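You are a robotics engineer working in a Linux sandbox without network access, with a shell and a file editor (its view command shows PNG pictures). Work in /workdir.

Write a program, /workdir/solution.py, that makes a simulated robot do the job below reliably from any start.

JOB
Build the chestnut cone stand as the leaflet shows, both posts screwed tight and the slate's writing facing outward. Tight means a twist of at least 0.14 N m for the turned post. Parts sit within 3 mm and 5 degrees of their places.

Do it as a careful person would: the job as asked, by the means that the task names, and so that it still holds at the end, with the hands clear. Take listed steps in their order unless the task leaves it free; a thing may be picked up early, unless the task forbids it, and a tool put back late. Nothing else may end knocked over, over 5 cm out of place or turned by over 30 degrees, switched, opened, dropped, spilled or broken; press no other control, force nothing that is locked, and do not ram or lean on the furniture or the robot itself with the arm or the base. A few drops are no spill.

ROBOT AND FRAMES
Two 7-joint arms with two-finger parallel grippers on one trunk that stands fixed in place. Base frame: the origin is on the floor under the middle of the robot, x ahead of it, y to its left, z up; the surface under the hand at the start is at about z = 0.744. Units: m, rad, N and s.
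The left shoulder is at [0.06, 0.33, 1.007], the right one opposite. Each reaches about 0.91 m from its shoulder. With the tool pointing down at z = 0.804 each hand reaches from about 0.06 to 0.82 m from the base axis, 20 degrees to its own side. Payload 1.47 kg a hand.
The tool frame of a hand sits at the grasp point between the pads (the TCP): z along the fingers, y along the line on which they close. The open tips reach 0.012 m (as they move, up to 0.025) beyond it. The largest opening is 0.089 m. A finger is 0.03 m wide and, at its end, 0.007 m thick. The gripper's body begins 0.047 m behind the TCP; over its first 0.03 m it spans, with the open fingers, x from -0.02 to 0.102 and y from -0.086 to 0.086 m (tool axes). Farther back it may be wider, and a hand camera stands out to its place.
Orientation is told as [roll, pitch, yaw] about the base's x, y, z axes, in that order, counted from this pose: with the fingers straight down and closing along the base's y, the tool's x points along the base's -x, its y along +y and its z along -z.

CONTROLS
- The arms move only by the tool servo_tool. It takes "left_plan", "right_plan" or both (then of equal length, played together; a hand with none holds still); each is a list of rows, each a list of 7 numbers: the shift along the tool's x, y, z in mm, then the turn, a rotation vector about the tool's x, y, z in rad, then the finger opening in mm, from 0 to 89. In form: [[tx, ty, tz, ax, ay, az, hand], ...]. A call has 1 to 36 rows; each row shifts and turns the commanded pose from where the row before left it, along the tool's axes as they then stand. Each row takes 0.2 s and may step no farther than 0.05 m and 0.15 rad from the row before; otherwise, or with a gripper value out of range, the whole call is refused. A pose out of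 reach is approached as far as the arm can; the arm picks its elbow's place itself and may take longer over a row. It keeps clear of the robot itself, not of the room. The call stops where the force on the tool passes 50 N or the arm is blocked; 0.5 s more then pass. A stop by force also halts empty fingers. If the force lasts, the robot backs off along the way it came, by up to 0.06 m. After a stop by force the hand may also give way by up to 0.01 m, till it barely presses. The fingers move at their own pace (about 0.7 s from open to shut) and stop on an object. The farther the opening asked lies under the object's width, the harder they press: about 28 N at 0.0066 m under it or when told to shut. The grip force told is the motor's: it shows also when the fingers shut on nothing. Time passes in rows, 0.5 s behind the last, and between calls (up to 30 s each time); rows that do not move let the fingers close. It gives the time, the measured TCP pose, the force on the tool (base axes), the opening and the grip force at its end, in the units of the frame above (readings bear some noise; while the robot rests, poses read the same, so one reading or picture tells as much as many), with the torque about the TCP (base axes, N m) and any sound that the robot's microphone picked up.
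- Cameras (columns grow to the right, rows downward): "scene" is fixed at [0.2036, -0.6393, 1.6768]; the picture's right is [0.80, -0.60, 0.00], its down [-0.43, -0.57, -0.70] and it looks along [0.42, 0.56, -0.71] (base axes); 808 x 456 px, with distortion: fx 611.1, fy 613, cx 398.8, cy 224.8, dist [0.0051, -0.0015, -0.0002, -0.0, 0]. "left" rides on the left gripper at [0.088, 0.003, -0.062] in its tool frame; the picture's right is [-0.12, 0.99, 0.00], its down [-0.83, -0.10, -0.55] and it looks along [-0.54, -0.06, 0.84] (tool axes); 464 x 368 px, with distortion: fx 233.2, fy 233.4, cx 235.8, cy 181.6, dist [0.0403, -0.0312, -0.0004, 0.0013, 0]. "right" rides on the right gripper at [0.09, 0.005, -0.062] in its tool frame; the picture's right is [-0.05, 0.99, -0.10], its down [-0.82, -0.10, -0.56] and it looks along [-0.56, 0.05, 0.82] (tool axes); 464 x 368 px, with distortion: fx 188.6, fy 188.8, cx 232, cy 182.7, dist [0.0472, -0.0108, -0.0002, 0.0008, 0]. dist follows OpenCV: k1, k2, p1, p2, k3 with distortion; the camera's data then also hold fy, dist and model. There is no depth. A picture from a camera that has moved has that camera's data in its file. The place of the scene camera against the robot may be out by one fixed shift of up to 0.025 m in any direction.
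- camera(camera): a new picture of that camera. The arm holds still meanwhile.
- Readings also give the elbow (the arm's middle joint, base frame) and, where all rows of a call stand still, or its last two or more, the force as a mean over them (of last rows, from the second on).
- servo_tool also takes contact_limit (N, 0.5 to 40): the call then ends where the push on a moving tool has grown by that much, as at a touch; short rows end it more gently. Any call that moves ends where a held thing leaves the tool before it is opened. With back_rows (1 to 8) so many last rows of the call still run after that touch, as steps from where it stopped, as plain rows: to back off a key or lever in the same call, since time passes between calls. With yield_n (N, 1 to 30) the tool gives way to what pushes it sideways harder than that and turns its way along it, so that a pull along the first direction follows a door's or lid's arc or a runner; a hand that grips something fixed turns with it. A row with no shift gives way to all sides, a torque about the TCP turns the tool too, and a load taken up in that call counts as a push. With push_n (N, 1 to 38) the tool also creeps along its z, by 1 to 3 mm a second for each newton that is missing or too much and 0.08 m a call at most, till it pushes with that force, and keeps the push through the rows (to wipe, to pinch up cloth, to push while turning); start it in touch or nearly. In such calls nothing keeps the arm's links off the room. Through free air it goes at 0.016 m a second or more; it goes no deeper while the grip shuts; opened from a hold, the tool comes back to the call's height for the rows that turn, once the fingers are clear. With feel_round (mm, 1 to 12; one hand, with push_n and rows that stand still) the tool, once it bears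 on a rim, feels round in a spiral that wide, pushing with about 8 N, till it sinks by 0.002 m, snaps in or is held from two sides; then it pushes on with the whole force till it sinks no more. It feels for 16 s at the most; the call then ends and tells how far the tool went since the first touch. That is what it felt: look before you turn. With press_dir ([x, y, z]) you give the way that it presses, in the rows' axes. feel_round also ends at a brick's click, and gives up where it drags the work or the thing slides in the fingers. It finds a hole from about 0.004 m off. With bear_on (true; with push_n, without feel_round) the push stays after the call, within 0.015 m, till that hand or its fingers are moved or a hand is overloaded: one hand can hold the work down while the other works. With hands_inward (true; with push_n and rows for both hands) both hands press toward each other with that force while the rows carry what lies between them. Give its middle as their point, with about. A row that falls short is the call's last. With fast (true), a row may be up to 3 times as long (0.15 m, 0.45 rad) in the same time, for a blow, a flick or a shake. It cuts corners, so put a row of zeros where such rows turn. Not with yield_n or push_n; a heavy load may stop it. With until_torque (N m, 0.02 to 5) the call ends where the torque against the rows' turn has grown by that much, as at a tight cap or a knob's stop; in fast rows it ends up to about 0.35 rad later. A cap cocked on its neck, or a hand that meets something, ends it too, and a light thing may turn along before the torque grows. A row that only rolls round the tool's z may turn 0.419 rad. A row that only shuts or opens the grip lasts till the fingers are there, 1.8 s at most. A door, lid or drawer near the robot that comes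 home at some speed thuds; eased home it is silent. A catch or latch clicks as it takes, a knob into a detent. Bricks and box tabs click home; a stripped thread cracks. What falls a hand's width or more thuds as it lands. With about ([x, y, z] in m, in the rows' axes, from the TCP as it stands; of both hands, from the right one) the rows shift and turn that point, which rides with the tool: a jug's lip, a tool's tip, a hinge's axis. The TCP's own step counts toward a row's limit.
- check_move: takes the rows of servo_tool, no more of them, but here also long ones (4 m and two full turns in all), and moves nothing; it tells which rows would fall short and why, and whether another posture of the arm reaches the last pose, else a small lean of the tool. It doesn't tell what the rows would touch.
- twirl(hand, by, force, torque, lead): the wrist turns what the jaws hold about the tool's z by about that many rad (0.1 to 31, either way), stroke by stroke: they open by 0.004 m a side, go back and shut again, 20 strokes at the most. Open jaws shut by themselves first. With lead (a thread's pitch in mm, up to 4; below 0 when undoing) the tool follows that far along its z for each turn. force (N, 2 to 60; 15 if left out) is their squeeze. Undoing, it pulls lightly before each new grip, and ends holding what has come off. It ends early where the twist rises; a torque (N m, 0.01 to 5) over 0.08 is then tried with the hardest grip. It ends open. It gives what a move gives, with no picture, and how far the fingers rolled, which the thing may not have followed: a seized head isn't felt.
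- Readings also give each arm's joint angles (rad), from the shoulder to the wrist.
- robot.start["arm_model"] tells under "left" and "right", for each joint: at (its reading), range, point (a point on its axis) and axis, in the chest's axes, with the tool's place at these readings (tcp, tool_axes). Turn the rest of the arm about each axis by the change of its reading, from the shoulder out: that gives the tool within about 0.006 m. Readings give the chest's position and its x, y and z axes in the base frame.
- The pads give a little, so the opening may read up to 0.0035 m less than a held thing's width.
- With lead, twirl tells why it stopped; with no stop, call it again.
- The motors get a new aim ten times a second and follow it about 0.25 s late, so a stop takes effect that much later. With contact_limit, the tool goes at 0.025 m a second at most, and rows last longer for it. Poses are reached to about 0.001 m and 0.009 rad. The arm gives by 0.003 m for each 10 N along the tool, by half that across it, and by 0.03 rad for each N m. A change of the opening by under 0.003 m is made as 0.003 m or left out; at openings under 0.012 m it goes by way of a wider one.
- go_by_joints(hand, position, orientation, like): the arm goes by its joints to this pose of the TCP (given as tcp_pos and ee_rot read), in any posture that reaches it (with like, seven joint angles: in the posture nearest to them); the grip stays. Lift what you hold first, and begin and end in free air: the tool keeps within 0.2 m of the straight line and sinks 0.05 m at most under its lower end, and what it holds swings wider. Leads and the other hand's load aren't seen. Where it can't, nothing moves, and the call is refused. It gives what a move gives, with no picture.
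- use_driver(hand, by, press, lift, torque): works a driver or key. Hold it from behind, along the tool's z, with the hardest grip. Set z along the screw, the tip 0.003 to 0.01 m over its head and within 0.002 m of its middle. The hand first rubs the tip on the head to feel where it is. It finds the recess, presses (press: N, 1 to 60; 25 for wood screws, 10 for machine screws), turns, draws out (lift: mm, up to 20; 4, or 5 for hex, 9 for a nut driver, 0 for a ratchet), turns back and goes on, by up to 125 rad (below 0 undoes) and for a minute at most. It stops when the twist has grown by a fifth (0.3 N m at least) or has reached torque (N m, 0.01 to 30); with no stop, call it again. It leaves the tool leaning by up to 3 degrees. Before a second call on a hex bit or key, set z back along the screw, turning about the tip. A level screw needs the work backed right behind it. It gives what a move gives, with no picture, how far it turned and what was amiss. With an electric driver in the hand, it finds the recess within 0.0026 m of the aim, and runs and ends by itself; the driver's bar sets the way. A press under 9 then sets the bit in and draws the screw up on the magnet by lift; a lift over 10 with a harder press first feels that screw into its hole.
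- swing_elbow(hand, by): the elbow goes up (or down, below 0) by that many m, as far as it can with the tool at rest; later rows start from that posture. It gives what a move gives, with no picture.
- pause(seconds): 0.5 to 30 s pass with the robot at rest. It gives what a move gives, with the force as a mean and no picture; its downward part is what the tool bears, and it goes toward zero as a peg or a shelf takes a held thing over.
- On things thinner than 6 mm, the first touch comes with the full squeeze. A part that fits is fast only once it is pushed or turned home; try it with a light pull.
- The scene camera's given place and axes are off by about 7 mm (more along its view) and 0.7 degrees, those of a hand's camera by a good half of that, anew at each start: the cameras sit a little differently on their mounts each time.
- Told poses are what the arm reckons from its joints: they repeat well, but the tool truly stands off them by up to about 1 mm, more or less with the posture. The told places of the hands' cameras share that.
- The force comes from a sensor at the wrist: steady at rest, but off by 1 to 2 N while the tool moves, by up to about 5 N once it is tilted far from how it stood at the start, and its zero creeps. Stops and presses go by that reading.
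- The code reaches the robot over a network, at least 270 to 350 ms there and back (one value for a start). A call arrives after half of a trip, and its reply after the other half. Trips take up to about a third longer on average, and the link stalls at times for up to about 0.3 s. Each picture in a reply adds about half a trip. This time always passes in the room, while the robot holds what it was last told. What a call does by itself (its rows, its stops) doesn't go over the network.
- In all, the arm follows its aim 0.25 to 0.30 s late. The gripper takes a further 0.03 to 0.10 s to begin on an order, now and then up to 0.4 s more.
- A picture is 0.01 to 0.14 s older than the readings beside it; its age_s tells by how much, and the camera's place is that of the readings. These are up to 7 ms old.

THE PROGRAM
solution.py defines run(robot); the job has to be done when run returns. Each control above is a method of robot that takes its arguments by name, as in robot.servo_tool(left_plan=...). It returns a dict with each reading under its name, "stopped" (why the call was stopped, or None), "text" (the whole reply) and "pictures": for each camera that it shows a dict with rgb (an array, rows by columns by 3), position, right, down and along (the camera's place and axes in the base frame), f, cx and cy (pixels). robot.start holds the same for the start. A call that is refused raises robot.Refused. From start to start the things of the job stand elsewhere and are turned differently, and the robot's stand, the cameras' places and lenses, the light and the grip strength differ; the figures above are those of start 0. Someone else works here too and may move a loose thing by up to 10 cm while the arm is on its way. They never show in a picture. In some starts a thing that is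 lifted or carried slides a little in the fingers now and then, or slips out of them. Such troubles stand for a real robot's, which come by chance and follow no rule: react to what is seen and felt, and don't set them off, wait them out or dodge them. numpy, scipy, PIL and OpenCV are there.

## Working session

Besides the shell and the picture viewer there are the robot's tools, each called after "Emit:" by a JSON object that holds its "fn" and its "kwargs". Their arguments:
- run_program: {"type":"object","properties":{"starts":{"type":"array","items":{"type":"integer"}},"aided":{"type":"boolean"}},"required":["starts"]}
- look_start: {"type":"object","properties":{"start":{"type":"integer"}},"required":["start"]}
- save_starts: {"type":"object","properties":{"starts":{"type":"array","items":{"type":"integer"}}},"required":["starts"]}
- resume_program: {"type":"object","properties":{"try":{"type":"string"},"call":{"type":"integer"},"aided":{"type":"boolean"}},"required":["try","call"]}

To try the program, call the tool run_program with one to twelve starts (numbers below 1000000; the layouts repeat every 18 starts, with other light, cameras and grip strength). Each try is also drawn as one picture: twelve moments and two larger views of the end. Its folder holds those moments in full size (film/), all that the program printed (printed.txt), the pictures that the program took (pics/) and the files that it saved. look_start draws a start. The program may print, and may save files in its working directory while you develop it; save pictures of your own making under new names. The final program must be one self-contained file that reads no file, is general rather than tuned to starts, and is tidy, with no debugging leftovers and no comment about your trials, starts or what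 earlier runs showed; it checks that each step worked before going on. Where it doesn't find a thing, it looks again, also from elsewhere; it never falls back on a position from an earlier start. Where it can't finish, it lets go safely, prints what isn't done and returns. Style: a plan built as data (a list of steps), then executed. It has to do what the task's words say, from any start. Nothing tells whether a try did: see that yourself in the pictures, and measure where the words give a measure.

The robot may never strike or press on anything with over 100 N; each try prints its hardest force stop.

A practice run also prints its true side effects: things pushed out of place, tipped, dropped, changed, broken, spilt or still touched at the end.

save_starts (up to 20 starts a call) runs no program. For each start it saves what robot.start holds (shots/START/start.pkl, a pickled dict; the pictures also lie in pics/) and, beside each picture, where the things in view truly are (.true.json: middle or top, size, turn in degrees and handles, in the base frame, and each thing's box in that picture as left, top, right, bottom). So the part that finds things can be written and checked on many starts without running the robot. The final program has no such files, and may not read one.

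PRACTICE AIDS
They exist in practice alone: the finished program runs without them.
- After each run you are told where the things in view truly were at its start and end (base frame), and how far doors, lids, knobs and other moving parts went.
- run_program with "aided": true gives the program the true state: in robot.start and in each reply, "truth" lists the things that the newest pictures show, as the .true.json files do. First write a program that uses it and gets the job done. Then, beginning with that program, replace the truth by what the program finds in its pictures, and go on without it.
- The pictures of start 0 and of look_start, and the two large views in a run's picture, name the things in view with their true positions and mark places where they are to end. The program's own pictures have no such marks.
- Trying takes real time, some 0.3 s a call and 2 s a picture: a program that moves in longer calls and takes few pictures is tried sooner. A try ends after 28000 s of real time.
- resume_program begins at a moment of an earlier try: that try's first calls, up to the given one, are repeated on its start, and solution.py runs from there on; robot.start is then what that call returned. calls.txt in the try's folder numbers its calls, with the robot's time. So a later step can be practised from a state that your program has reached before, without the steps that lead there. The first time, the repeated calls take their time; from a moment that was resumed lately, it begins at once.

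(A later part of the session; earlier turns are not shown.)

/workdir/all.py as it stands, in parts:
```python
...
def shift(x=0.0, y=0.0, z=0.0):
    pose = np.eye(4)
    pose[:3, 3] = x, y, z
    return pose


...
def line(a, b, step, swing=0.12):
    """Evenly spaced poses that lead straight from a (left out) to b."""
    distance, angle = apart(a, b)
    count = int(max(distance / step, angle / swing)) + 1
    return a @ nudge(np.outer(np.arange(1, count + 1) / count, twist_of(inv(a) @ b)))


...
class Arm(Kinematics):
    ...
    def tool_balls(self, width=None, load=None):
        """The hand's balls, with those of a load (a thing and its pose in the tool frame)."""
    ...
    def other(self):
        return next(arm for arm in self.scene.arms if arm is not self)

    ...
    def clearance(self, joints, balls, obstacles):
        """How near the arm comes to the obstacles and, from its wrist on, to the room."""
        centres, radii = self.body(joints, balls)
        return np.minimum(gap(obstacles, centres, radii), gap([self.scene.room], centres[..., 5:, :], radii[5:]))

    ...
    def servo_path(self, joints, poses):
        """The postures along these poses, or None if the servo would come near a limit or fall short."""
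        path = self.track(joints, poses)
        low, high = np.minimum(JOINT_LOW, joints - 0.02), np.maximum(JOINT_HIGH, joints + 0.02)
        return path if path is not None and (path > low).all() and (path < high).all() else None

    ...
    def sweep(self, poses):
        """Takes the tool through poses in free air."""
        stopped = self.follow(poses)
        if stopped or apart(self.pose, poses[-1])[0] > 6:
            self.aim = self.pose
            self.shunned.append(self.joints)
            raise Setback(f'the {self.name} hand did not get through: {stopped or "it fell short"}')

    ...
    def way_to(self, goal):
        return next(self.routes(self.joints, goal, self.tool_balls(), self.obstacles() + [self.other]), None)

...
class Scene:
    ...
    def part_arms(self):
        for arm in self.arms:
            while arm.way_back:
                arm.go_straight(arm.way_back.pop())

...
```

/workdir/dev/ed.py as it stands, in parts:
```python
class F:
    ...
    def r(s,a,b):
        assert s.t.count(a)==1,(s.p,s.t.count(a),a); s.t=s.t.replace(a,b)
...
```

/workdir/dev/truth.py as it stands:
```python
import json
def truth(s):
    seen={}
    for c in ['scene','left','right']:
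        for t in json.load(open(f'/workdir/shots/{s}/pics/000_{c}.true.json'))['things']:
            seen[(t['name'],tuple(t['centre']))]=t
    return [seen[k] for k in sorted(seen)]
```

```bash
cd /workdir && cat src/c_vision.py; cat dev/tracing.py; cat dev/ed.py dev/mk.sh dev/lg.sh dev/build.py
```

```text
# ---------------------------------------------------------------- seeing

def camera_pose(picture):
    axes = Rotation.from_matrix(np.c_[picture['right'], picture['down'], picture['along']]).as_matrix()
    return frame(axes, 1000 * np.array(picture['position']))


def sample(image, pixels):
    """Reads an image at an array of (column, row) places."""
    spots = np.float32(pixels).reshape(len(pixels), -1, 2)
    return cv2.remap(image, spots, None, cv2.INTER_LINEAR).reshape(pixels.shape[:-1] + image.shape[2:])


class Camera:
    """A hand camera: how it sits on the tool, how that is to be corrected, and the table's colour in it."""

    def __init__(self, picture, tool):
        self.gaze = inv(tool) @ camera_pose(picture) @ turn(X, radians(13))  # the middle of the part without fingers
        self.correction = np.eye(4)
        self.tint = None


class View:
    """One picture as maps of the tones, with the arms' balls as a screen in front of it."""

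    def __init__(self, picture, camera, centres, radii):
        self.camera, self.told = camera, camera_pose(picture)
        self.focal, self.axis = np.array([picture['f'], picture['fy']]), np.array([picture['cx'], picture['cy']])
        self.distortion = picture['dist']
        rgb = cv2.GaussianBlur(np.float32(picture['rgb']), (0, 0), 0.6) + 0.1
        if camera.tint is None:
            camera.tint = np.median((rgb / rgb.mean(2, keepdims=True))[40:230, 80:-80], (0, 1))
        self.rgb = rgb / camera.tint
        red, green, blue = cv2.split(self.rgb)
        self.warmth = (red - blue) / (red + blue + 15)
        self.light = self.rgb.max(2) / np.percentile(self.rgb, 60).astype(np.float32)
        warm = np.clip((self.warmth - 0.09) / 0.12, 0, 1)
        self.tones = np.dstack([warm, np.clip((0.8 - self.light) / 0.2, 0, 1) * (1 - warm),
                                np.clip((self.warmth - 0.015) / 0.03, 0, 1) * (1 - warm),
                                np.clip((green - blue) / np.maximum(red - blue, 1) - 0.3, 0, 1) * warm])
        self.screen = np.zeros(warm.shape, np.float32)
        self.screen[4:-4, 4:-4] = 1e4
        pixels, depth = self.project(centres)
        stretch = norm(centres - self.eye, axis=1) / np.maximum(depth, 1)
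        for i in np.argsort(-depth):
            if depth[i] > radii[i] + 10 and stretch[i] < 2:
                size, (u, v) = 2 * self.focal[0] * (radii[i] + 2) / depth[i] + 5, pixels[i] - self.axis
                shape = (pixels[i].tolist(), (size * stretch[i], size), np.degrees(np.arctan2(v, u)))
                cv2.ellipse(self.screen, shape, float(depth[i] - radii[i]), -1)

    @property
    def eye(self):
        return (self.told @ self.camera.correction)[:3, 3]

    def project(self, points):
        """Pixels and depths of points."""
        pose = self.told @ self.camera.correction
        local = (points - pose[:3, 3]) @ pose[:3, :3]
        flat = local[..., :2] / np.maximum(local[..., 2:], 1)
        k1, k2, p1, p2, _ = self.distortion
        square = np.minimum((flat ** 2).sum(-1, keepdims=True), 2.5)
        gain = 1 + k1 * square + k2 * square ** 2 + 2 * np.clip(flat, -2, 2) @ [[p2], [p1]]
        return (flat * gain + square * [p2, p1]) * self.focal + self.axis, local[..., Z]

    def shows(self, points):
        """Which points lie in the picture and are not behind an arm."""
        pixels, depth = self.project(points)
        return (depth > 30) & (depth < sample(self.screen, np.round(pixels)))

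    def zoom(self, thing):
        """Pixels to the mm at a thing's distance."""
        return self.focal[0] / max(norm(thing.centre - self.eye), 100)

    def outline(self, thing):
        rows = thing.outline(place(inv(thing.pose), [self.eye])[0] / thing.scale)
        return rows[rows[:, 10] > 0]

    def pixels(self, thing, points):
        return self.project(place(thing.pose, np.asarray(points) * thing.scale))[0]

    def crossings(self, thing, rows):
        """The pixels of outline rows, and the directions in the picture that lead out of the thing there."""
        pixels = self.pixels(thing, rows[:, :3])
        along, out = (self.pixels(thing, rows[:, :3] + 0.1 * way) - pixels for way in (rows[:, 3:6], rows[:, 6:9]))
        across = unit(along) @ [[0, 1], [-1, 0]]
        return pixels, across * np.sign((across * out).sum(1, keepdims=True))

    def match(self, thing, others, reach):
        """Looks across the thing's outline, so many pixels each way, for the edges that belong to it."""
        rows = self.outline(thing)
        points = place(thing.pose, rows[:, :3] * thing.scale)
        keep = self.shows(points) if len(rows) else np.zeros(0, bool)
        if keep.any():
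            others = [other for other in others if other is not thing and other.distance(thing.centre) < 260]
            sight = unit(self.eye - points)
            keep &= ~meets(others, points, sight)
            keep &= ~meets([other for other in others if other.tone == thing.tone], points, -sight)
        if not keep.any():
            return None
        rows, tone = rows[keep], rows[keep, 9].astype(int)
        pixels, across = self.crossings(thing, rows)
        steps = np.arange(-reach - 2, reach + 2.1, 0.5)
        strength = self.edge_strength(pixels[:, None] + across[:, None] * steps[:, None], tone)
        offset, peak = nearest_peak(strength, steps[2:-2], reach)
        return Match(rows[:, :3], tone, pixels + across * offset[:, None], across, offset, peak > 0.3)

    def edge_strength(self, lines, tone):
        """Along lines that lead out of a thing: how much each place looks like the end of its tone."""
        def fall(values):
            return cv2.GaussianBlur(values[:, :-4] - values[:, 4:], (5, 1), 0.8)
        tones, light = sample(self.tones, lines), sample(self.light, lines)
        stone = np.hypot(4 * fall(np.log(light + 0.05)), 20 * fall(np.minimum(sample(self.warmth, lines), 0.08)))
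        dark = -3 * fall(light) * (tones[:, :-4, DARK] > 0.2)
        return np.choose(tone[:, None], [fall(tones[..., WARM]), dark, stone])


Match = namedtuple('Match', 'points tone pixels across offset found')


def nearest_peak(strength, steps, reach):
    """For each row, the place and height of a strong peak near the middle."""
    rows = np.arange(len(strength))
    at = (strength * np.exp(-0.5 * (steps / reach) ** 2)).argmax(1)
    for _ in range(3):
        at = np.clip(at, 1, len(steps) - 2)
        before, peak, after = around = strength[rows, at + np.array([[-1], [0], [1]])]
        fine = steps[at] + 0.25 * np.clip((after - before) / np.maximum(2 * peak - before - after, 1e-6), -1, 1)
        at += around.argmax(0) - 1
    return fine, peak


def meets(things, points, directions):
    """Which rays run into one of the things within a hand's length."""
    length, hit = np.full(len(points), 1.0), np.zeros(len(points), bool)
    for _ in range(12 if things else 0):
        free = np.min([thing.distance(points + length[:, None] * directions) for thing in things], 0)
        hit |= free < 0.5 + 0.01 * length
        length = np.minimum(length + np.maximum(free, 4), 170)
    return hit


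def adjust(update, spread, things, views, others, reaches, slack=1.0):
    """Finds the numbers with which update() lays the things' outlines on the edges in the views.

    More numbers take up how far blur lets each tone swell and, as slack allows, how far each view is off.
    """
    def misfit(trial):
        update(trial[:count] * spread)
        swell, errors = 0.2 * trial[count:count + 3], dict(zip(views, trial[count + 3:].reshape(-1, 3)))
        misses = [np.zeros(0)]
        for view, thing, m in matches:
            error = slack * errors[view] * np.hypot([0.3, 0.3, 0.2], view.zoom(thing) * np.array([0.6, 0.6, 0.3]))
            miss = ((view.pixels(thing, m.points) + error[:2] - m.pixels) * m.across).sum(1) + swell[m.tone] + error[2]
            misses.append(miss[m.found] / max(slack * view.zoom(thing), 1))
        return np.concatenate(misses)
    count = len(spread)
    numbers = np.zeros(count + 3 + 3 * len(views))
    identity = np.eye(len(numbers))
    for reach in reaches:
        matches = [(view, thing, m) for view, thing in product(views, things) if (m := view.match(thing, others, reach))]
        miss, step = misfit(numbers), 0 * numbers
        slopes = np.array([misfit(numbers + 1e-3 * row) - miss for row in identity]) * 1e3
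        for _ in range(5):
            weighted = slopes / (0.25 + ((miss + step @ slopes) / reach) ** 2) / (1 + slack)
            step = -np.linalg.solve(weighted @ slopes.T + identity, weighted @ miss + numbers)
        numbers = numbers + step
        update(numbers[:count] * spread)


def fit(thing, views, others, spread=(8, 8, 0, 0, 0, 0.1), pivot=None, reaches=(9, 6, 3, 2, 1.5)):
    """Moves a thing onto its outline; spread tells how free it is to shift along and turn about the pivot's axes."""
    pivot, free = shift(*thing.centre) if pivot is None else pivot, np.flatnonzero(spread)
    start = inv(pivot) @ thing.pose

    def update(numbers):
        thing.pose = pivot @ nudge(numbers @ np.eye(6)[free]) @ start
    riders = [other for other in others if other.base is thing and isinstance(thing, Holder)]
    adjust(update, np.array(spread)[free], [thing] + riders, views, others, reaches)
    return agreement(thing, views, others)


def agreement(thing, views, others, within=1.6):
    """The share of the thing's outline that is found where it should be, and how many points were looked at."""
    hits = count = 0
    for view in views:
        limit = within * max(0.7 * view.zoom(thing), 1)
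        if match := view.match(thing, others, limit + 1):
            hits, count = hits + (match.found & (abs(match.offset) < limit)).sum(), count + len(match.found)
    return hits / (count + 2), count


def support(thing, poses, views):
    """For each of many poses near the thing's own, how many points of its outline would lie on edges."""
    total = 0
    for view in views:
        rows = view.outline(thing)
        across = view.crossings(thing, rows)[1] * max(1.5 * view.zoom(thing), 2)
        points = place(poses, rows[:, :3] * thing.scale)
        pixels = view.project(points)[0]
        inside, outside = (sample(view.tones, pixels + side * across)[..., thing.tone] for side in (-1, 1))
        total = total + np.where(view.shows(points), inside - 0.7 * outside, 0.5).sum(1)
    return total


def from_above(views, layers, height, masks=None):
    """Lays pictures on the level plane at this height; steep, near views count most. Gives sums and weights."""
    points = np.stack(np.meshgrid(TABLE_X, TABLE_Y, height, indexing='ij'), -1)[:, :, 0]
    total = weights = 0
    for i, (view, layer) in enumerate(zip(views, layers)):
        pixels, length = view.project(points)[0], norm(view.eye - points, axis=-1)
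        weight = view.shows(points) * ((view.eye[Z] - height) / length) ** 6 * (400 / length) ** 2
        weight = np.float32(weight * (sample(masks[i], pixels) if masks else 1))[..., None]
        total, weights = total + weight * np.atleast_3d(sample(layer, pixels)), weights + weight
    return total, weights


def table_extent(views, level):
    """For each y, the least and the greatest x at which the bare table top shows."""
    layers = [np.float32((view.warmth < 0.025) & (view.light > 0.3)) for view in views]
    total, weights = from_above(views, layers, level)
    labels = ndimage.label(ndimage.binary_opening((total > 0.5 * weights + 1e-4)[..., 0], np.ones((4, 4))))[0]
    bare = labels == 1 + np.bincount(labels.ravel(), minlength=2)[1:].argmax()
    limits = [np.where(bare, sign * TABLE_X[:, None], sign * 600).max(0) for sign in (-1, 1)]
    front, back = [ndimage.minimum_filter1d(ndimage.maximum_filter1d(limit, 41), 51) for limit in limits]
    return -front, back


def unexplained(view, known):
    """A mask of the picture without the known things."""
    mask = np.ones(view.light.shape, np.float32)
    for thing in known:
        pixels, depth = view.project(place(thing.pose, view.outline(thing)[:, :3] * thing.scale))
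        if len(depth) and depth.min() > 30 and thing.tone != STONE:
            cv2.fillConvexPoly(mask, cv2.convexHull(np.int32(pixels)), 0)
    return cv2.erode(mask, np.ones((5, 5)))


def guesses(thing, rest, level, views, known, back, count=3):
    """The likeliest poses of a thing that rests on a level, as pairs of score and pose."""
    probes, pad = thing.probes(rest), 60
    masks, maps = [unexplained(view, known) for view in views], {}
    for height in set(probes[:, Z]):
        total, weights = from_above(views, [view.tones for view in views], level + height * thing.scale, masks)
        tones = (total + 0.3 * 0.002) / (weights + 0.002)
        maps[height] = [np.pad(tones[..., tone], pad) for tone in (WARM, DARK, STONE, YELLOW)]
    found, rows, columns = [], len(TABLE_X), len(TABLE_Y)
    for yaw in circle(90):
        score = np.float32(TABLE_X[:, None] > back) * -1
        cells = np.round(place(turn(Z, yaw), probes[:, :3] * thing.scale) / CELL).astype(int) + pad
        for (i, j, _), (_, _, height, tone, weight) in zip(cells, probes.tolist()):
            score += weight * maps[height][int(tone)][i:i + rows, j:j + columns]
        i, j = np.unravel_index(score.argmax(), score.shape)
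        found.append((score[i, j], shift(TABLE_X[i], TABLE_Y[j], level) @ turn(Z, yaw) @ thing.sized(rest)))
    best = []
    for score, pose in sorted(found, key=lambda guess: -guess[0]):
        if len(best) < count and all(np.hypot(*apart(pose, other) / np.array([80, 0.8])) > 1 for _, other in best):
            best.append((score, pose))
    return best


def calibrate(foot, views, others):
    """Fits the foot's pose and scale together with the cameras' seats on their hands."""
    cameras = list({view.camera: None for view in views})
    pose, scale, seats = foot.pose, foot.scale, [camera.correction for camera in cameras]

    def update(numbers):
        foot.pose, foot.scale = shift(*numbers[:3]) @ pose @ turn(Z, numbers[3]), scale + numbers[4]
        for camera, seat, twist in zip(cameras, seats, numbers[5:].reshape(-1, 6)):
            camera.correction = seat @ nudge(twist)
    spread = np.array([20, 20, 20, 0.1, 0.1] + [6, 6, 6, 0.012, 0.012, 0.012] * len(cameras))
    adjust(update, spread, [foot], views, others, (12, 9, 6, 4, 2, 1.5, 1.5), slack=0)


# ======================= development tracing =======================
import pickle, time, base64, zlib, traceback
np.set_printoptions(precision=2, suppress=True, linewidth=200)
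_log = open('log.txt', 'w')
_S = dict(n=0, truth=[], views=[], scene=None, k=0, clock=0, raw=[])
def L(*a):
    print('%4d %6.1f' % (_S['n'], _S['clock']), *a, file=_log, flush=True)
_KIND = {'marble foot': (Foot, 16), 'holed rail': (Rail, 6), 'paper cone': (Cone, 80), 'turned post': (Post, 51.5), 'price slate': (Slate, 30), 'slate holder': (Holder, 8)}
def _err(thing):
    c = [(t, _KIND[t['name']][1]) for t in _S['truth'] if t['name'] in _KIND and _KIND[t['name']][0] is type(thing)]
    if not c: return ''
    t, h = min(c, key=lambda c: norm(thing.point(0, 0, c[1]) - 1000 * np.array(c[0]['centre'])))
    return 'err %s' % (thing.point(0, 0, h) - 1000 * np.array(t['centre']))
def _desc(t):
    return '%s@%s rpy%s%s' % (t.name, t.centre.round(1), Rotation.from_matrix(t.pose[:3, :3]).as_euler('ZYX', degrees=True)[::-1].round(1), '*' if t.base else '')
def _draw(view, things, k=2):
    im = cv2.resize(view.rgb[..., ::-1].clip(0, 255).astype(np.uint8), None, fx=k, fy=k, interpolation=cv2.INTER_CUBIC)
    m = cv2.resize((view.screen < 5e3).astype(np.uint8), None, fx=k, fy=k, interpolation=cv2.INTER_NEAREST)
    cv2.drawContours(im, cv2.findContours(m, cv2.RETR_LIST, cv2.CHAIN_APPROX_NONE)[0], -1, (160, 0, 160), 1)
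    for t in things:
        m = view.match(t, things, 3)
        if not m: continue
        for p, f, o in zip(view.pixels(t, m.points), m.found, m.offset):
            cv2.circle(im, np.round((p + .5) * k - .5).astype(int).tolist(), 1, (0, 255, 0) if f and abs(o) < 1.6 else (0, 0, 255), -1)
    return im[::-1, ::-1]
def _flush():
    for n, v in _S['views']:
        try: cv2.imwrite('v%03d.jpg' % n, _draw(v, _S['scene'].things), [1, 88])
        except Exception as e: L('draw failed', e)
    _S['views'] = []
_call = Link.call
def _tcall(self, control, **a):
    if control != 'camera': _flush()
    _S['n'] += 1
    try: r = _call(self, control, **a)
    except Setback as e:
        L('   REFUSED', control, str(e)[:200]); raise
    _S['clock'] = r.get('clock', _S['clock'])
    if r.get('truth') and control == 'camera': _S['truth'] = r['truth']
    h = a.get('hand') or a.get('camera') or ('left' if 'left_plan' in a else 'right')
    if control == 'camera':
        L('   camera', h); _S['raw'] = dict(pic=r['pictures'][h], truth=r.get('truth'), hand=h)
    elif control != 'check_move':
        o = {k: v for k, v in a.items() if k not in ('left_plan', 'right_plan', 'hand', 'position', 'orientation', 'like')}
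        L('   %s %s %s%s -> %s w%.1f g%.1f F%s T%s %s' % (control[:5], h[0], len(a.get(h + '_plan', [])) or '', o or '', (1000 * np.array(r[h + '_tcp_pos'])).round(1), 1000 * r[h + '_gripper_width'], r[h + '_finger_force'], np.round(r[h + '_wrist_force'], 1), np.round(r[h + '_torque'], 2), r['stopped'] or ''),
          *[l for l in r['text'].split('\n') if 'sound' in l.lower() or 'heard' in l or 'rolled' in l or 'felt' in l])
    return r
Link.call = _tcall
_look = Arm.look
def _tlook(self):
    v = _look(self); _S['views'].append((_S['n'], v)); v.n = _S['n']
    with open('s%03d.pkz' % v.n, 'wb') as f: f.write(zlib.compress(pickle.dumps(dict(_state(), **_S['raw'])), 1))
    return v
Arm.look = _tlook
_fit = fit
def fit(thing, views, others, *a, **k):
    before = thing.pose; c = thing.centre
    r = _fit(thing, views, others, *a, **k)
    L('  fit', _desc(thing), [v.n for v in views], 'share %.2f/%d' % r, 'moved', (thing.centre - c).round(1), '%.1f°' % np.degrees(apart(before, thing.pose)[1]), _err(thing))
    return r
def _wrap(name, after=None):
    owner, f = (Scene, getattr(Scene, name[6:], None)) if name.startswith('Scene.') else (None, globals().get(name))
    if f is None: return
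    def g(*a, **k):
        L(' >', name); t = time.process_time()
        try: r = f(*a, **k)
        except Setback as e:
            L(' ! SETBACK in', name, e); raise
        L(' <', name, 'cpu %.1f' % (time.process_time() - t), after(r, *a) if after else '')
        return r
    if owner: setattr(owner, name[6:], g)
    else: globals()[name] = g
def _all(r, sc, *a):
    return 'scale %.3f table %.1f\n' % (sc.foot.scale, sc.room.table) + '\n'.join('          ' + _desc(t) + ' ' + _err(t) for t in sc.things)
for _n in ('Scene.relearn',): _wrap(_n, _all)
_wrap('check_hold', lambda r, sc, arm, *a: 'hold %s %s' % (twist_of(arm.hold).round(2), _err(arm.held)) if arm.held else '')
_wrap('writing_on', lambda r, *a: r)
for _n in ('take', 'bring', 'put_down', 'let_go', 'screw_down', 'check_seated', 'fetch_nearer', 'slide_rail', 'free_hands', 'hand_over', 'right_slate', 'lower'): _wrap(_n)
_touch = Arm.touch
def _ttouch(self, pose, *a, **k):
    r = _touch(self, pose, *a, **k); L('  short of', (self.pose - pose)[:3, 3].round(1)); return r
Arm.touch = _ttouch
_seated = is_seated
def is_seated(scene, thing, *a):
    r = _seated(scene, thing, *a); L(' SEATED', thing.name, r, _err(thing)); return r
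def _state():
    sc = _S['scene']; idx = lambda t: None if t is None or t not in sc.things else sc.things.index(t)
    things = [(type(t).__name__, {**t.__dict__, 'base': idx(t.base)}) for t in sc.things]
    arms = [dict(camera=a.camera.__dict__, opening=a.opening, aim=a.aim, held=idx(a.held), hold=a.hold) for a in sc.arms]
    return dict(things=things, arms=arms, room=sc.room.__dict__, n=_S['n'], step=_S['k'], reading={k: v for k, v in sc.arms[0].link.reading.items() if k not in ('pictures', 'arm_model', 'text', 'truth')})
def _restore(sc, st):
    sc.things = [globals()[k](1) for k, _ in st['things']]
    for t, (_, d) in zip(sc.things, st['things']):
        t.__dict__.update(d); t.base = None if d['base'] is None else sc.things[d['base']]
        if t.base: t.seat = next((s for s in t.seats if np.allclose(s, t.seat, atol=6)), t.seat)
    sc.foot = sc.things[0]; sc.room.__dict__.update(st['room'])
    for a, d in zip(sc.arms, st['arms']):
        a.camera.__dict__.update(d['camera']); a.opening, a.aim, a.hold = d['opening'], d['aim'], d['hold']; a.held = None if d['held'] is None else sc.things[d['held']]
_RESUME = None
_init = Scene.__init__
def _tinit(self, robot):
    _S['scene'] = self
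    if _RESUME:
        pic = dict(right=[1, 0, 0], down=[0, 1, 0], along=[0, 0, 1], position=[0, 0, 0]); robot.start['pictures'] = dict(left=pic, right=pic)
        for k, v in _RESUME['reading'].items(): robot.start.setdefault(k, v)
    _init(self, robot)
    if _RESUME: _restore(self, _RESUME); _S['n'] = _RESUME['n']
Scene.__init__ = _tinit
_carry = carry_out
_STOP = 99
def carry_out(scene, step, look_first):
    k = _S['k'] = next(i for i, s in enumerate(PLAN) if s is step)
    if _STOP < k < len(PLAN) - 1: raise RuntimeError('stop')
    pickle.dump(_state(), open('state%03d.pkl' % _S['n'], 'wb'))
    L('STEP', k, step.name)
    r = _carry(scene, step, look_first or bool(_RESUME and _RESUME.pop('look', 0)))
    if k == 0: L(_all(0, scene))
    return r
_run = run
def run(robot):
    try: _run(robot)
    except Exception: L(traceback.format_exc()); print(traceback.format_exc()[-600:])
    _flush(); L('END cpu %.0f' % time.process_time())
class F:
    def __init__(s,n):
        import glob; s.p=glob.glob(f'/workdir/src/{n}_*.py')[0] if len(n)==1 else n; s.t=open(s.p).read()
    def __enter__(s): return s
    def __exit__(s,e,*a):
        if not e: open(s.p,'w').write(s.t)
    def r(s,a,b):
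        assert s.t.count(a)==1,(s.p,s.t.count(a),a); s.t=s.t.replace(a,b)
    def between(s,a,b,new):
        i=s.t.index(a); j=s.t.index(b,i+1) if b else len(s.t); s.t=s.t[:i]+new+s.t[j:]
cd /workdir/dev; export OMP_NUM_THREADS=1; n=$#; h=$(( (n+1)/2 )); timeout 560 python3 mock.py ${@:1:$h} > /tmp/m1.txt 2>&1 & [ $n -gt 1 ] && timeout 560 python3 mock.py ${@:$((h+1))} > /tmp/m2.txt 2>&1; wait; cat /tmp/m1.txt; [ $n -gt 1 ] && cat /tmp/m2.txt
#!/bin/bash
# lg.sh run from to [all]: compact log between call numbers
awk -v a=$2 -v b=$3 -v all=$4 '/^ *[0-9]+ +[0-9.]+ /{n=$1} n>=a && n<=b && (all!="" || !($3=="fit" && /\[[0-9]+, [0-9]+, [0-9]+, /))' /workdir/runs/$1/log.txt | grep -v "go_by.*\] *$\|  < \(take\|bring\|let_go\|put_down\|free_hands\|screw_down\|check_seated\|lower\)\| camera \|> check_hold\|> put_down\|> lower\|> bring\|> take" | sed -e 's/ \+/ /g' -e "s/{'contact_limit': \([0-9.]*\)}/c\1/" -e 's/\[ /[/g' -e 's/stopped in row \([0-9]*\) ([a-z]* hand): /@\1 /' -e 's/the force on the tool changed by as much as was asked.*/TOUCH/' -e 's/; the commanded pose.*//' -e 's/ T\[[^]]*\]//' -e 's/servo //' -e 's/^ \([0-9]*\) [0-9]*\.[0-9] / \1 /' -e 's/cpu [0-9.]* //' | grep -v "fit foot.*moved \[-\?0\.[0-9]* -\?0\." | cut -c1-170
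"""build.py [final | dev [stop=K] [resume=runs/X/stateK.pkl] [extra=file]]"""
import sys,glob,pickle,base64,zlib
src=''.join(open(f).read() for f in sorted(glob.glob('/workdir/src/*.py')))
if sys.argv[1]!='final':
    src+=open('/workdir/dev/tracing.py').read()
    o=dict(a.split('=') for a in sys.argv[2:])
    if 'stop' in o: src+='_STOP = %s\n'%o['stop']
    if 'resume' in o:
        b=open(o['resume'],'rb').read(); print('resume at call',pickle.loads(b)['n'])
        src+='_RESUME = pickle.loads(zlib.decompress(base64.b64decode(%r)))\n'%base64.b64encode(zlib.compress(b))
    if 'extra' in o: src+=open(o['extra']).read()
compile(src,'solution.py','exec'); open('/workdir/solution.py','w').write(src); print(src.count('\n'),'lines')
```

```bash
cd /workdir && cat dev/mock.py dev/t8.py; cat dev/lib.py
```

```text
"""kinematic dry run of the plan on true layouts (no vision)"""
import lib
from lib import *
from truth import truth
import traceback
class Mock:
    class Refused(Exception): pass
    def __init__(s, n):
        s.start = pickle.load(open(f'/workdir/shots/{n}/start.pkl','rb')); s.r=dict(s.start); s.k={'left':Kinematics(1),'right':Kinematics(-1)}; s.n=0
    def setq(s,h,q):
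        T=s.k[h].tool(np.array(q)); s.r[h+'_joint angles']=list(q); s.r[h+'_tcp_pos']=T[:3,3]/1000; s.r[h+'_ee_rot']=Rotation.from_matrix((T@DOWN)[:3,:3]).as_euler('xyz'); s.n+=1
    def go_by_joints(s,hand,position,orientation,like):
        s.r['clock']+=abs(np.array(like)-s.r[hand+'_joint angles']).max()+1; s.setq(hand,like); return dict(s.r)
    def servo_tool(s,left_plan=None,right_plan=None,**k):
        for h,rows in (('left',left_plan),('right',right_plan)):
            if not rows: continue
            rows=np.array(rows); assert len(rows)<=36 and norm(rows[:,:3],axis=1).max()<50 and norm(rows[:,3:6],axis=1).max()<.15
            q=np.array(s.r[h+'_joint angles']); T=s.k[h].tool(q); P=[]
            for r in rows: T=T@nudge(r[:6]); P.append(T)
            p=s.k[h].track(q,P)
            if p is not None: s.setq(h,p[-1])
            s.r[h+'_gripper_width']=max(rows[-1,6],s.w.get(h,0))/1000; s.r[h+'_finger_force']=20*(rows[-1,6]<s.w.get(h,0)); s.r['clock']+=.2*len(rows)+.9
            if rows[-1,6]>s.w.get(h,0): s.w[h]=0
        return dict(s.r)
    def twirl(s,hand,**k): s.w[hand]=0; s.r[hand+'_gripper_width']=.034; s.r['clock']+=100; return dict(s.r,stopped='twist')
    def pause(s,**k): return dict(s.r)
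def build(sc,n,rng=None):
    tr=truth(n); tf=[t for t in tr if 'foot' in t['name']][0]; k=tf['size'][0]/.34; z=tf['foot_top_z'][0]*1000
    sc.room.table=z; sc.things=[]
    for name in ('marble foot','holed rail','price slate','paper cone','turned post'):
      for t in tr:
        if t['name']!=name: continue
        K,h=KIND[name]; K=Holder if K is Slate else K; th=K(k); yaw=radians(t['yaw']-(90 if K is Cone else 0))
        th.pose=shift(0,0,z)@turn(Z,yaw)@th.sized(K.rests[0]); d=1000*np.array(t['centre'])-th.point(0,0,h); th.pose=shift(d[0],d[1],0)@th.pose; sc.things.append(th)
        if K is Holder: s=Slate(k); s.base,s.seat=th,th.groove; sc.things.append(s)
    sc.foot=sc.things[0]; r=sc.things[1]; xm=place(r.pose,grid([-165,165],[-29,29],[0])*k)[:,0].max()
    sc.room.back=np.where(abs(TABLE_Y-r.centre[1])<330,xm+45,1000.); sc.room.front[:]=320
def dry(n,tweak=None,verbose=True):
    m=Mock(n); m.w={}; sc=Scene(m); build(sc,n); out=[]
    if tweak: tweak(sc)
    lib.Arm.look=lambda s:None; lib.Scene.confirm=lambda *a:0; lib.check_hold=lambda *a,**k:None; lib.writing_on=lambda sl,v,side,o:0.3*(side<0)
    lib.fit=lambda *a,**k:(1,50); lib.agreement=lambda *a,**k:(1,50)
    def gf(arm,th,w):
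        m.w[arm.name]=w; arm.grip(w-5); z=arm.pose[:3,2]; g=inv(th.pose)@arm.pose
        out.append('%s:%s(t%d g%d)'%(arm.name[0].upper(),th.name[:2],np.degrees(np.arccos(min(1,-z[2]))),g[0 if th.name in ('rail','slate') else 2,3]))
    lib.grasp_firmly=gf
    if not hasattr(lib,'_lg'): lib._lg=lib.let_go
    def lg(arm,*a,**k):
        th=arm.held; out.append('>t%d c%d%.0s'%(np.degrees(np.arccos(min(1,-arm.pose[2,2]))),min(99,gap(arm.obstacles(),*arm.body(arm.joints,hand_balls(release_opening(th,arm.width))))),(arm.pose@arm.hold)[2,3]-sc.room.table)); return lib._lg(arm,*a,**k)
    lib.let_go=lg
    if not hasattr(lib,'_ps'): lib._ps=lib.plan_slide
    def ps(sc,r):
        t,e=lib._ps(sc,r); out.append('slide%s%d,%d°'%(t.arm.name[0],*(np.array(apart(r.pose,e))*[1,57.3]))); return t,e
    lib.plan_slide=ps
    if not hasattr(lib,'_face'): lib._face=Scene.face; lib._rs=lib.right_slate
    def face(s,th,*a,**k):
        r=lib._face(s,th,*a,**k)
        if 'lower' in k and (not r or th.name=='slate'):
            if r: e=(r.pose@r.camera.gaze)[:3,3]-th.centre+k['lower']*UP; l=e@s.foot.pose[:3,:3]; out.append('{%d/%d/%d}'%(norm(e),np.degrees(np.arccos(e[2]/norm(e))),np.degrees(np.arctan2(l[1],l[0]))))
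            else: out.append('{NOWATCH}')
        return r
    Scene.face=face
    def rs(sc,arm):
        c=lambda T:gap(arm.obstacles(*sc.all(Slate)),place(T,hand_balls(13)[:,:3]),hand_balls(13)[:,3]).min(); sw=arm.sweep
        out.append('>lean%d c%d'%(np.degrees(np.arccos((arm.pose@arm.hold)[2,2])),c(arm.pose))); arm.sweep=lambda P:(out.append('c%d'%c(P)),sw(P)); lib._rs(sc,arm); del arm.sweep
    lib.right_slate=rs
    clear_hands(sc); t0=time.time(); f0=sc.foot.pose; ok=True
    for st in PLAN[1:]:
        t=time.time()
        try: st.done(sc) or st.action(sc)
        except Setback as e: out.append('FAIL %s: %s %s'%(st.name,e,[f.name for f in traceback.extract_tb(e.__traceback__)][1:])); ok=False; break
        if time.time()-t>4: out.append('[%.0fs]'%(time.time()-t))
    if verbose or not ok: print(n,'cpu %.0f clock %.0f pull %d'%(time.time()-t0,m.r['clock'],apart(f0,sc.foot.pose)[0]),' '.join(out),flush=True)
    return sc
if __name__=='__main__':
    for n in map(int,sys.argv[1:]): dry(n)
from mock import *
_w=Arm.way_to
def w(s,g):
    r=_w(s,g)
    if not r:
        q=s.joints; b=s.tool_balls(); print('NOWAY',s.name,q,s.pose[:3,3],s.pose[:3,2],'goal',g,s.other.parked)
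        for t in (0,.02,.05,.1,.2,.3,.5):
            c,r_=s.body(q+t*(g-q),b); d=[(o.distance(c)-r_) for o in s.obstacles()+[s.other]]+[np.r_[[999]*5,(s.scene.room.distance(c)-r_)[5:]]]; i=np.argmin([x.min() for x in d])
            print('  ',t,([o.name for o in s.obstacles()+[s.other]]+['room'])[i],d[i].min().round(1),d[i].argmin(),len(r_),c[d[i].argmin()])
        raise SystemExit
    return r
Arm.way_to=w
for n in map(int,sys.argv[1:]):
    with suppress(SystemExit): dry(n)
import glob,sys,pickle,time,re
sys.path.insert(0,'/workdir/dev')
exec(compile(''.join(open(f).read() for f in sorted(glob.glob('/workdir/src/*.py'))),'/workdir/all.py','exec'))
open('/workdir/all.py','w').write(''.join(open(f).read() for f in sorted(glob.glob('/workdir/src/*.py'))))
np.set_printoptions(precision=2,suppress=True,linewidth=200)
KIND={'marble foot':(Foot,16),'holed rail':(Rail,6),'paper cone':(Cone,80),'turned post':(Post,51.5),'price slate':(Slate,30),'slate holder':(Holder,8)}
def truth_err(thing,truth):
    c=[(t,KIND[t['name']][1]) for t in truth if t['name'] in KIND and KIND[t['name']][0] is type(thing)]
    if not c: return None
    t,h=min(c,key=lambda c:norm(thing.point(0,0,c[1])-1000*np.array(c[0]['centre'])))
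    e=thing.point(0,0,h)-1000*np.array(t['centre'])
    ax=thing.pose[:3,2] if type(thing) in (Cone,Post) else thing.pose[:3,0]
    a=np.degrees(np.arctan2(ax[1],ax[0]))-t['yaw']+(90 if type(thing) is Cone else 0)
    per=180 if type(thing) in (Rail,Holder,Slate) else 360
    return np.r_[e,(a+per/2)%per-per/2]
def draw(view,things,k=3):
    im=cv2.resize(view.rgb[...,::-1].clip(0,255).astype(np.uint8),None,fx=k,fy=k,interpolation=cv2.INTER_CUBIC)
    m=cv2.resize((view.screen<5e3).astype(np.uint8),None,fx=k,fy=k,interpolation=cv2.INTER_NEAREST)
    cv2.drawContours(im,cv2.findContours(m,cv2.RETR_LIST,cv2.CHAIN_APPROX_NONE)[0],-1,(255,0,255),1)
    for t in things:
        m=view.match(t,things,3)
        if not m: continue
        for p,f,o in zip(view.pixels(t,m.points),m.found,m.offset):
            cv2.circle(im,np.round((p+.5)*k-.5).astype(int).tolist(),1+(k>2),(0,255,0) if f and abs(o)<1.6 else (0,0,255),-1)
    return im
def load_views(s):
    log=pickle.load(open(f'/workdir/runs/013_start{s}/log.pkl','rb')); cams={}; out=[]; truth={}
    for e in log:
        h=e['hand']; r=e['reading']
        for t in r['truth']: truth[(t['name'],tuple(t['centre']))]=t
        T=frame(Rotation.from_euler('xyz',r[h+'_ee_rot']).as_matrix(),1000*np.array(r[h+'_tcp_pos']))@DOWN
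        if e['tag']=='start': cams[h]=Camera(e['pic'],T); continue
        b=hand_balls(89); v=View(e['pic'],cams[h],place(T,b[:,:3]),b[:,3]); v.tag=e['tag']; v.hand=h; out.append(v)
    return out,list(truth.values()),cams
import zlib
class _R:
    class Refused(Exception): pass
def snap(run,n):
    """the scene and the view as they were at camera call n"""
    st=pickle.loads(zlib.decompress(open(f'/workdir/runs/{run}/s{n:03d}.pkz','rb').read()))
    r=_R(); pic=dict(right=[1,0,0],down=[0,1,0],along=[0,0,1],position=[0,0,0]); r.start=dict(st['reading'],pictures=dict(left=pic,right=pic))
    sc=Scene(r); restore(sc,st); sc.truth=st['truth']; return sc,view_in(sc,run,n)
def restore(sc,st):
    sc.things=[globals()[k](1) for k,_ in st['things']]
    for t,(_,d) in zip(sc.things,st['things']):
        t.__dict__.update(d); t.base=None if d['base'] is None else sc.things[d['base']]
        if t.base: t.seat=next((s for s in t.seats if np.allclose(s,t.seat,atol=6)),t.seat)
    if sc.things: sc.foot=sc.things[0]
    sc.room.__dict__.update(st['room'])
    for a,d in zip(sc.arms,st['arms']):
        a.camera.__dict__.update(d['camera']); a.opening,a.aim,a.hold=d['opening'],d['aim'],d['hold']; a.held=None if d['held'] is None else sc.things[d['held']]
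def view_in(sc,run,n):
    st=pickle.loads(zlib.decompress(open(f'/workdir/runs/{run}/s{n:03d}.pkz','rb').read()))
    link=sc.arms[0].link; keep=link.reading; link.reading=st['reading']; a=[a for a in sc.arms if a.name==st['hand']][0]
    link.robot.camera=lambda camera:dict(pictures={camera:st['pic']}); v=a.look(); link.reading=keep; v.n=n; v.truth=st['truth']; v.arm=a; return v
def show(views,things,out='/tmp/m.jpg',cols=3,k=2,sc=0.62):
    ims=[cv2.resize(draw(v,t,k)[::-1,::-1],None,fx=sc,fy=sc,interpolation=cv2.INTER_AREA) for v,t in zip(views,things if isinstance(things[0],list) else [things]*len(views))]
    while len(ims)%cols: ims.append(0*ims[0])
    cv2.imwrite(out,np.vstack([np.hstack(ims[i:i+cols]) for i in range(0,len(ims),cols)]))
```

```bash
cd /workdir/dev && cp -r ../src ../bak/v3 2>/dev/null; PYTHONPATH=. python3 - <<'E'
from ed import F
with F('d') as f:
    f.r('''    def go(self, goal):
        """Goes round the obstacles to a posture, with the hand empty."""
        self.scene.part_arms()
        if not (way := self.way_to(goal)):
''','''    def back_out(self):
        """Takes the hand farther back and up if it stands in a tight corner; tells whether it did."""
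        balls, obstacles, ways = self.tool_balls(), self.obstacles() + [self.other], []
        now = self.clearance(self.joints, balls, obstacles)
        for back, up in product((0, 30, 60), (0, 60, 120)) if now < 60 else []:
            poses = line(self.aim, shift(z=up) @ self.aim @ shift(z=-back), 12)
            path = self.servo_path(self.joints, poses)
            if path is not None and (room := self.clearance(path, balls, obstacles)).min() > min(now - 1, 10):
                ways.append((room[-1] - now + up / 5, poses))
        gain, poses = max(ways, key=lambda way: way[0], default=(0, None))
        if gain > 10:
            self.sweep(poses)
        return gain > 10

    def go(self, goal):
        """Goes round the obstacles to a posture, with the hand empty."""
        self.scene.part_arms()
        if not (way := self.way_to(goal) or self.back_out() and self.way_to(goal)):
''')
    f.r('''        if not self.other.held and not self.way_to(self.home):
            self.other.go(self.other.home)
''','''        if not (self.other.held or self.other.parked or self.way_to(self.home)):
            with suppress(Setback):
                self.other.go(self.other.home)
''')
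E
bash mk.sh 0 1 3 6
```

```text
0 cpu 29 clock 711 pull 0 R:po(t30 g65) >t60 c27 R:po(t0 g75) R:po(t40 g69) >t50 c36 L:po(t0 g75) slidel129,27° R:ra(t0 g0) >t0 c58 L:co(t9 g147) >t90 c9 L:co(t9 g147) >t89 c15 [6s] L:co(t9 g147) >t89 c11 [10s] R:sl(t11 g0) {300/60/-107} >lean14 c11 c4
1 cpu 14 clock 659 pull 0 L:po(t40 g64) >t50 c13 L:po(t0 g64) L:po(t30 g59) {NOWATCH} >t60 c19 L:po(t0 g64) L:ra(t15 g-4) >t16 c20 L:co(t0 g130) >t79 c11 R:co(t0 g130) >t79 c9 L:co(t0 g130) >t79 c10 L:sl(t0 g0) {230/60/-92} >lean14 c5 c5
3 cpu 13 clock 684 pull 0 R:po(t30 g59) >t60 c28 R:po(t0 g65) R:po(t30 g73) >t60 c48 L:po(t0 g65) slider60,0° R:ra(t0 g0) >t0 c52 R:co(t0 g131) >t79 c11 L:co(t0 g131) >t80 c10 L:co(t0 g131) >t79 c10 L:sl(t0 g0) {230/60/77} >lean14 c6 c5
6 cpu 19 clock 663 pull 0 R:po(t30 g62) {NOWATCH} >t60 c22 R:po(t0 g70) [5s] R:po(t20 g58) >t70 c-4 L:po(t0 g70) R:ra(t7 g-1) >t7 c74 L:co(t0 g140) >t79 c14 L:co(t9 g139) >t89 c13 L:co(t9 g139) >t89 c10 R:sl(t6 g34) {229/60/67} >lean14 c8 c5
```

```bash
cd /workdir && python3 dev/build.py dev
```

```text
2059 lines
```

Emit:
{"fn": "run_program", "kwargs": {"starts": [0,1,2,3,4,7], "aided": true}}

```text
start 0: the program ran to its end; ended at 1034 s after 367 calls; force stops 0; side effects: none; picture: runs/017_start0/film.png
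truly, at the start (base frame, m): marble foot middle [0.563, -0.015, 0.761], turned -133.0 degrees; holed rail middle [0.832, -0.015, 0.751], turned 95.0 degrees; paper cone middle [0.73, 0.222, 0.76], turned 78.0 degrees; paper cone middle [0.736, 0.307, 0.76], turned 88.0 degrees; paper cone middle [0.712, 0.391, 0.76], turned 106.0 degrees; price slate middle [0.829, -0.302, 0.782], turned 88.0 degrees; turned post middle [0.677, -0.335, 0.757], turned 129.0 degrees; turned post middle [0.555, -0.313, 0.757], turned 163.0 degrees
truly, at the end (base frame, m): marble foot middle [0.562, -0.015, 0.761], turned -133.0 degrees; holed rail middle [0.574, -0.027, 0.866], turned -133.0 degrees; paper cone middle [0.515, -0.088, 0.846], turned 92.0 degrees; paper cone middle [0.574, -0.027, 0.846], turned 92.0 degrees; paper cone middle [0.63, 0.036, 0.846], turned -14.0 degrees; price slate middle [0.532, 0.013, 0.792], turned -133.0 degrees; turned post middle [0.469, -0.137, 0.825], turned 129.0 degrees; turned post middle [0.678, 0.085, 0.825], turned -22.0 degrees
lay the rail on the posts: the rail did not go where it was slid
lay the rail on the posts: the rail did not go where it was slid
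The stand is built.

start 1: the program ran to its end; ended at 1099 s after 409 calls; force stops 0; side effects: none; picture: runs/017_start1/film.png
truly, at the start (base frame, m): marble foot middle [0.476, 0.117, 0.746], turned -27.0 degrees; holed rail middle [0.748, 0.066, 0.737], turned -80.0 degrees; paper cone middle [0.641, 0.295, 0.745], turned 114.0 degrees; paper cone middle [0.635, 0.388, 0.745], turned 100.0 degrees; paper cone middle [0.74, -0.289, 0.745], turned -165.0 degrees; price slate middle [0.619, 0.492, 0.764], turned 2.0 degrees; turned post middle [0.54, -0.067, 0.743], turned 53.0 degrees; turned post middle [0.484, -0.177, 0.743], turned -137.0 degrees
truly, at the end (base frame, m): marble foot middle [0.476, 0.116, 0.746], turned -27.0 degrees; holed rail middle [0.746, 0.064, 0.737], turned -80.0 degrees; paper cone middle [0.641, 0.295, 0.745], turned 114.0 degrees; paper cone middle [0.635, 0.388, 0.745], turned 100.0 degrees; paper cone middle [0.74, -0.289, 0.745], turned -165.0 degrees; price slate middle [0.619, 0.492, 0.764], turned 2.0 degrees; turned post middle [0.363, 0.189, 0.802], turned 63.0 degrees; turned post middle [0.602, 0.068, 0.802], turned -178.0 degrees
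screw in the first post: the post is not where it was
lay the rail on the posts: the rail does not go down into its place
lay the rail on the posts: the rail does not go down into its place
lay the rail on the posts: the rail does not go down into its place
lay the rail on the posts: the rail does not go down into its place
Not done: lay the rail on the posts; set in the first cone; set in the

start 2: the program ran to its end; ended at 1028 s after 355 calls; force stops 0; side effects: none; picture: runs/017_start2/film.png
truly, at the start (base frame, m): marble foot middle [0.594, 0.085, 0.75], turned -10.0 degrees; holed rail middle [0.88, -0.106, 0.739], turned 78.0 degrees; paper cone middle [0.724, 0.271, 0.749], turned 83.0 degrees; paper cone middle [0.71, 0.371, 0.749], turned 73.0 degrees; paper cone middle [0.686, 0.433, 0.749], turned 87.0 degrees; price slate middle [0.747, -0.347, 0.771], turned 114.0 degrees; turned post middle [0.502, -0.284, 0.746], turned -5.0 degrees; turned post middle [0.717, -0.093, 0.746], turned -44.0 degrees
truly, at the end (base frame, m): marble foot middle [0.549, 0.093, 0.75], turned -9.0 degrees; holed rail middle [0.552, 0.109, 0.855], turned -9.0 degrees; paper cone middle [0.633, 0.096, 0.835], turned -9.0 degrees; paper cone middle [0.47, 0.124, 0.835], turned -9.0 degrees; paper cone middle [0.552, 0.11, 0.835], turned -11.0 degrees; price slate middle [0.542, 0.052, 0.78], turned -9.0 degrees; turned post middle [0.401, 0.134, 0.813], turned 64.0 degrees; turned post middle [0.701, 0.084, 0.813], turned 93.0 degrees
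bring the foot into reach: the fingers did not get behind the foot
The stand is built.

start 3: the program ran to its end; ended at 1077 s after 391 calls; force stops 0; side effects: none; picture: runs/017_start3/film.png
truly, at the start (base frame, m): marble foot middle [0.546, -0.049, 0.75], turned -138.0 degrees; holed rail middle [0.797, -0.119, 0.741], turned 87.0 degrees; paper cone middle [0.684, 0.2, 0.749], turned 108.0 degrees; paper cone middle [0.701, -0.367, 0.749], turned 153.0 degrees; paper cone middle [0.697, 0.3, 0.749], turned -82.0 degrees; price slate middle [0.713, 0.396, 0.769], turned -175.0 degrees; turned post middle [0.546, -0.5, 0.747], turned 97.0 degrees; turned post middle [0.559, -0.292, 0.747], turned 133.0 degrees
truly, at the end (base frame, m): marble foot middle [0.546, -0.049, 0.75], turned -138.0 degrees; holed rail middle [0.555, -0.059, 0.843], turned -138.0 degrees; paper cone middle [0.501, -0.11, 0.826], turned 87.0 degrees; paper cone middle [0.61, -0.009, 0.826], turned -152.0 degrees; paper cone middle [0.555, -0.06, 0.826], turned 72.0 degrees; price slate middle [0.668, 0.297, 0.763], turned 176.0 degrees; turned post middle [0.455, -0.15, 0.807], turned -25.0 degrees; turned post middle [0.656, 0.031, 0.807], turned 87.0 degrees
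set in the third cone: the cone slipped out of the fingers
stand the slate in the slot, its writing outward: the slate slipped out of the fingers
stand the slate in the slot, its writing outward: the slate is not where it was
stand the slate in the slot, its writing outward: the slate is not where it was
stand the slate in the slot, its writing outward: the slate is not where it was
Not done: stand the slate in the slot, its writing outward

start 4: the program ran to its end; ended at 1050 s after 397 calls; force stops 0; side effects: none; picture: runs/017_start4/film.png
truly, at the start (base frame, m): marble foot middle [0.594, 0.032, 0.747], turned 163.0 degrees; holed rail middle [0.824, -0.154, 0.737], turned 71.0 degrees; paper cone middle [0.686, -0.468, 0.746], turned -17.0 degrees; paper cone middle [0.715, 0.228, 0.746], turned 87.0 degrees; paper cone middle [0.715, 0.293, 0.746], turned 93.0 degrees; price slate middle [0.716, 0.142, 0.766], turned 166.0 degrees; turned post middle [0.615, -0.178, 0.743], turned 131.0 degrees; turned post middle [0.702, -0.118, 0.743], turned 9.0 degrees; slate holder middle [0.716, 0.142, 0.739], turned -14.0 degrees
truly, at the end (base frame, m): marble foot middle [0.535, 0.049, 0.747], turned 163.0 degrees; holed rail middle [0.531, 0.035, 0.842], turned 163.0 degrees; paper cone middle [0.605, 0.013, 0.824], turned -167.0 degrees; paper cone middle [0.457, 0.058, 0.824], turned -17.0 degrees; paper cone middle [0.531, 0.034, 0.824], turned -17.0 degrees; price slate middle [0.546, 0.085, 0.774], turned 163.0 degrees; turned post middle [0.4, 0.076, 0.804], turned 132.0 degrees; turned post middle [0.662, -0.005, 0.804], turned 104.0 degrees
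lay the rail on the posts: the rail does not go down into its place
The stand is built.

start 7: the program ran to its end; ended at 781 s after 280 calls; force stops 0; side effects: none; picture: runs/017_start7/film.png
truly, at the start (base frame, m): marble foot middle [0.685, -0.004, 0.76], turned -78.0 degrees; holed rail middle [0.856, 0.087, 0.75], turned -91.0 degrees; paper cone middle [0.676, 0.288, 0.76], turned 101.0 degrees; paper cone middle [0.67, 0.38, 0.76], turned 95.0 degrees; paper cone middle [0.672, 0.493, 0.76], turned 82.0 degrees; price slate middle [0.856, -0.176, 0.78], turned 96.0 degrees; turned post middle [0.612, -0.222, 0.757], turned -170.0 degrees; turned post middle [0.566, -0.349, 0.757], turned -71.0 degrees
truly, at the end (base frame, m): marble foot middle [0.684, -0.004, 0.76], turned -78.0 degrees; holed rail middle [0.768, 0.106, 0.75], turned -80.0 degrees; paper cone middle [0.676, 0.288, 0.76], turned 101.0 degrees; paper cone middle [0.67, 0.38, 0.76], turned 95.0 degrees; paper cone middle [0.672, 0.493, 0.76], turned 82.0 degrees; price slate middle [0.856, -0.176, 0.78], turned 96.0 degrees; turned post middle [0.73, -0.142, 0.821], turned 2.0 degrees; turned post middle [0.668, 0.14, 0.821], turned 93.0 degrees
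lay the rail on the posts: the rail did not come into reach
lay the rail on the posts: the fingers met something on their way to the rail
lay the rail on the posts: the fingers met something on their way to the rail
lay the rail on the posts: the fingers met something on their way to the rail
Not done: lay the rail on the posts; set in the first cone; set in the
```

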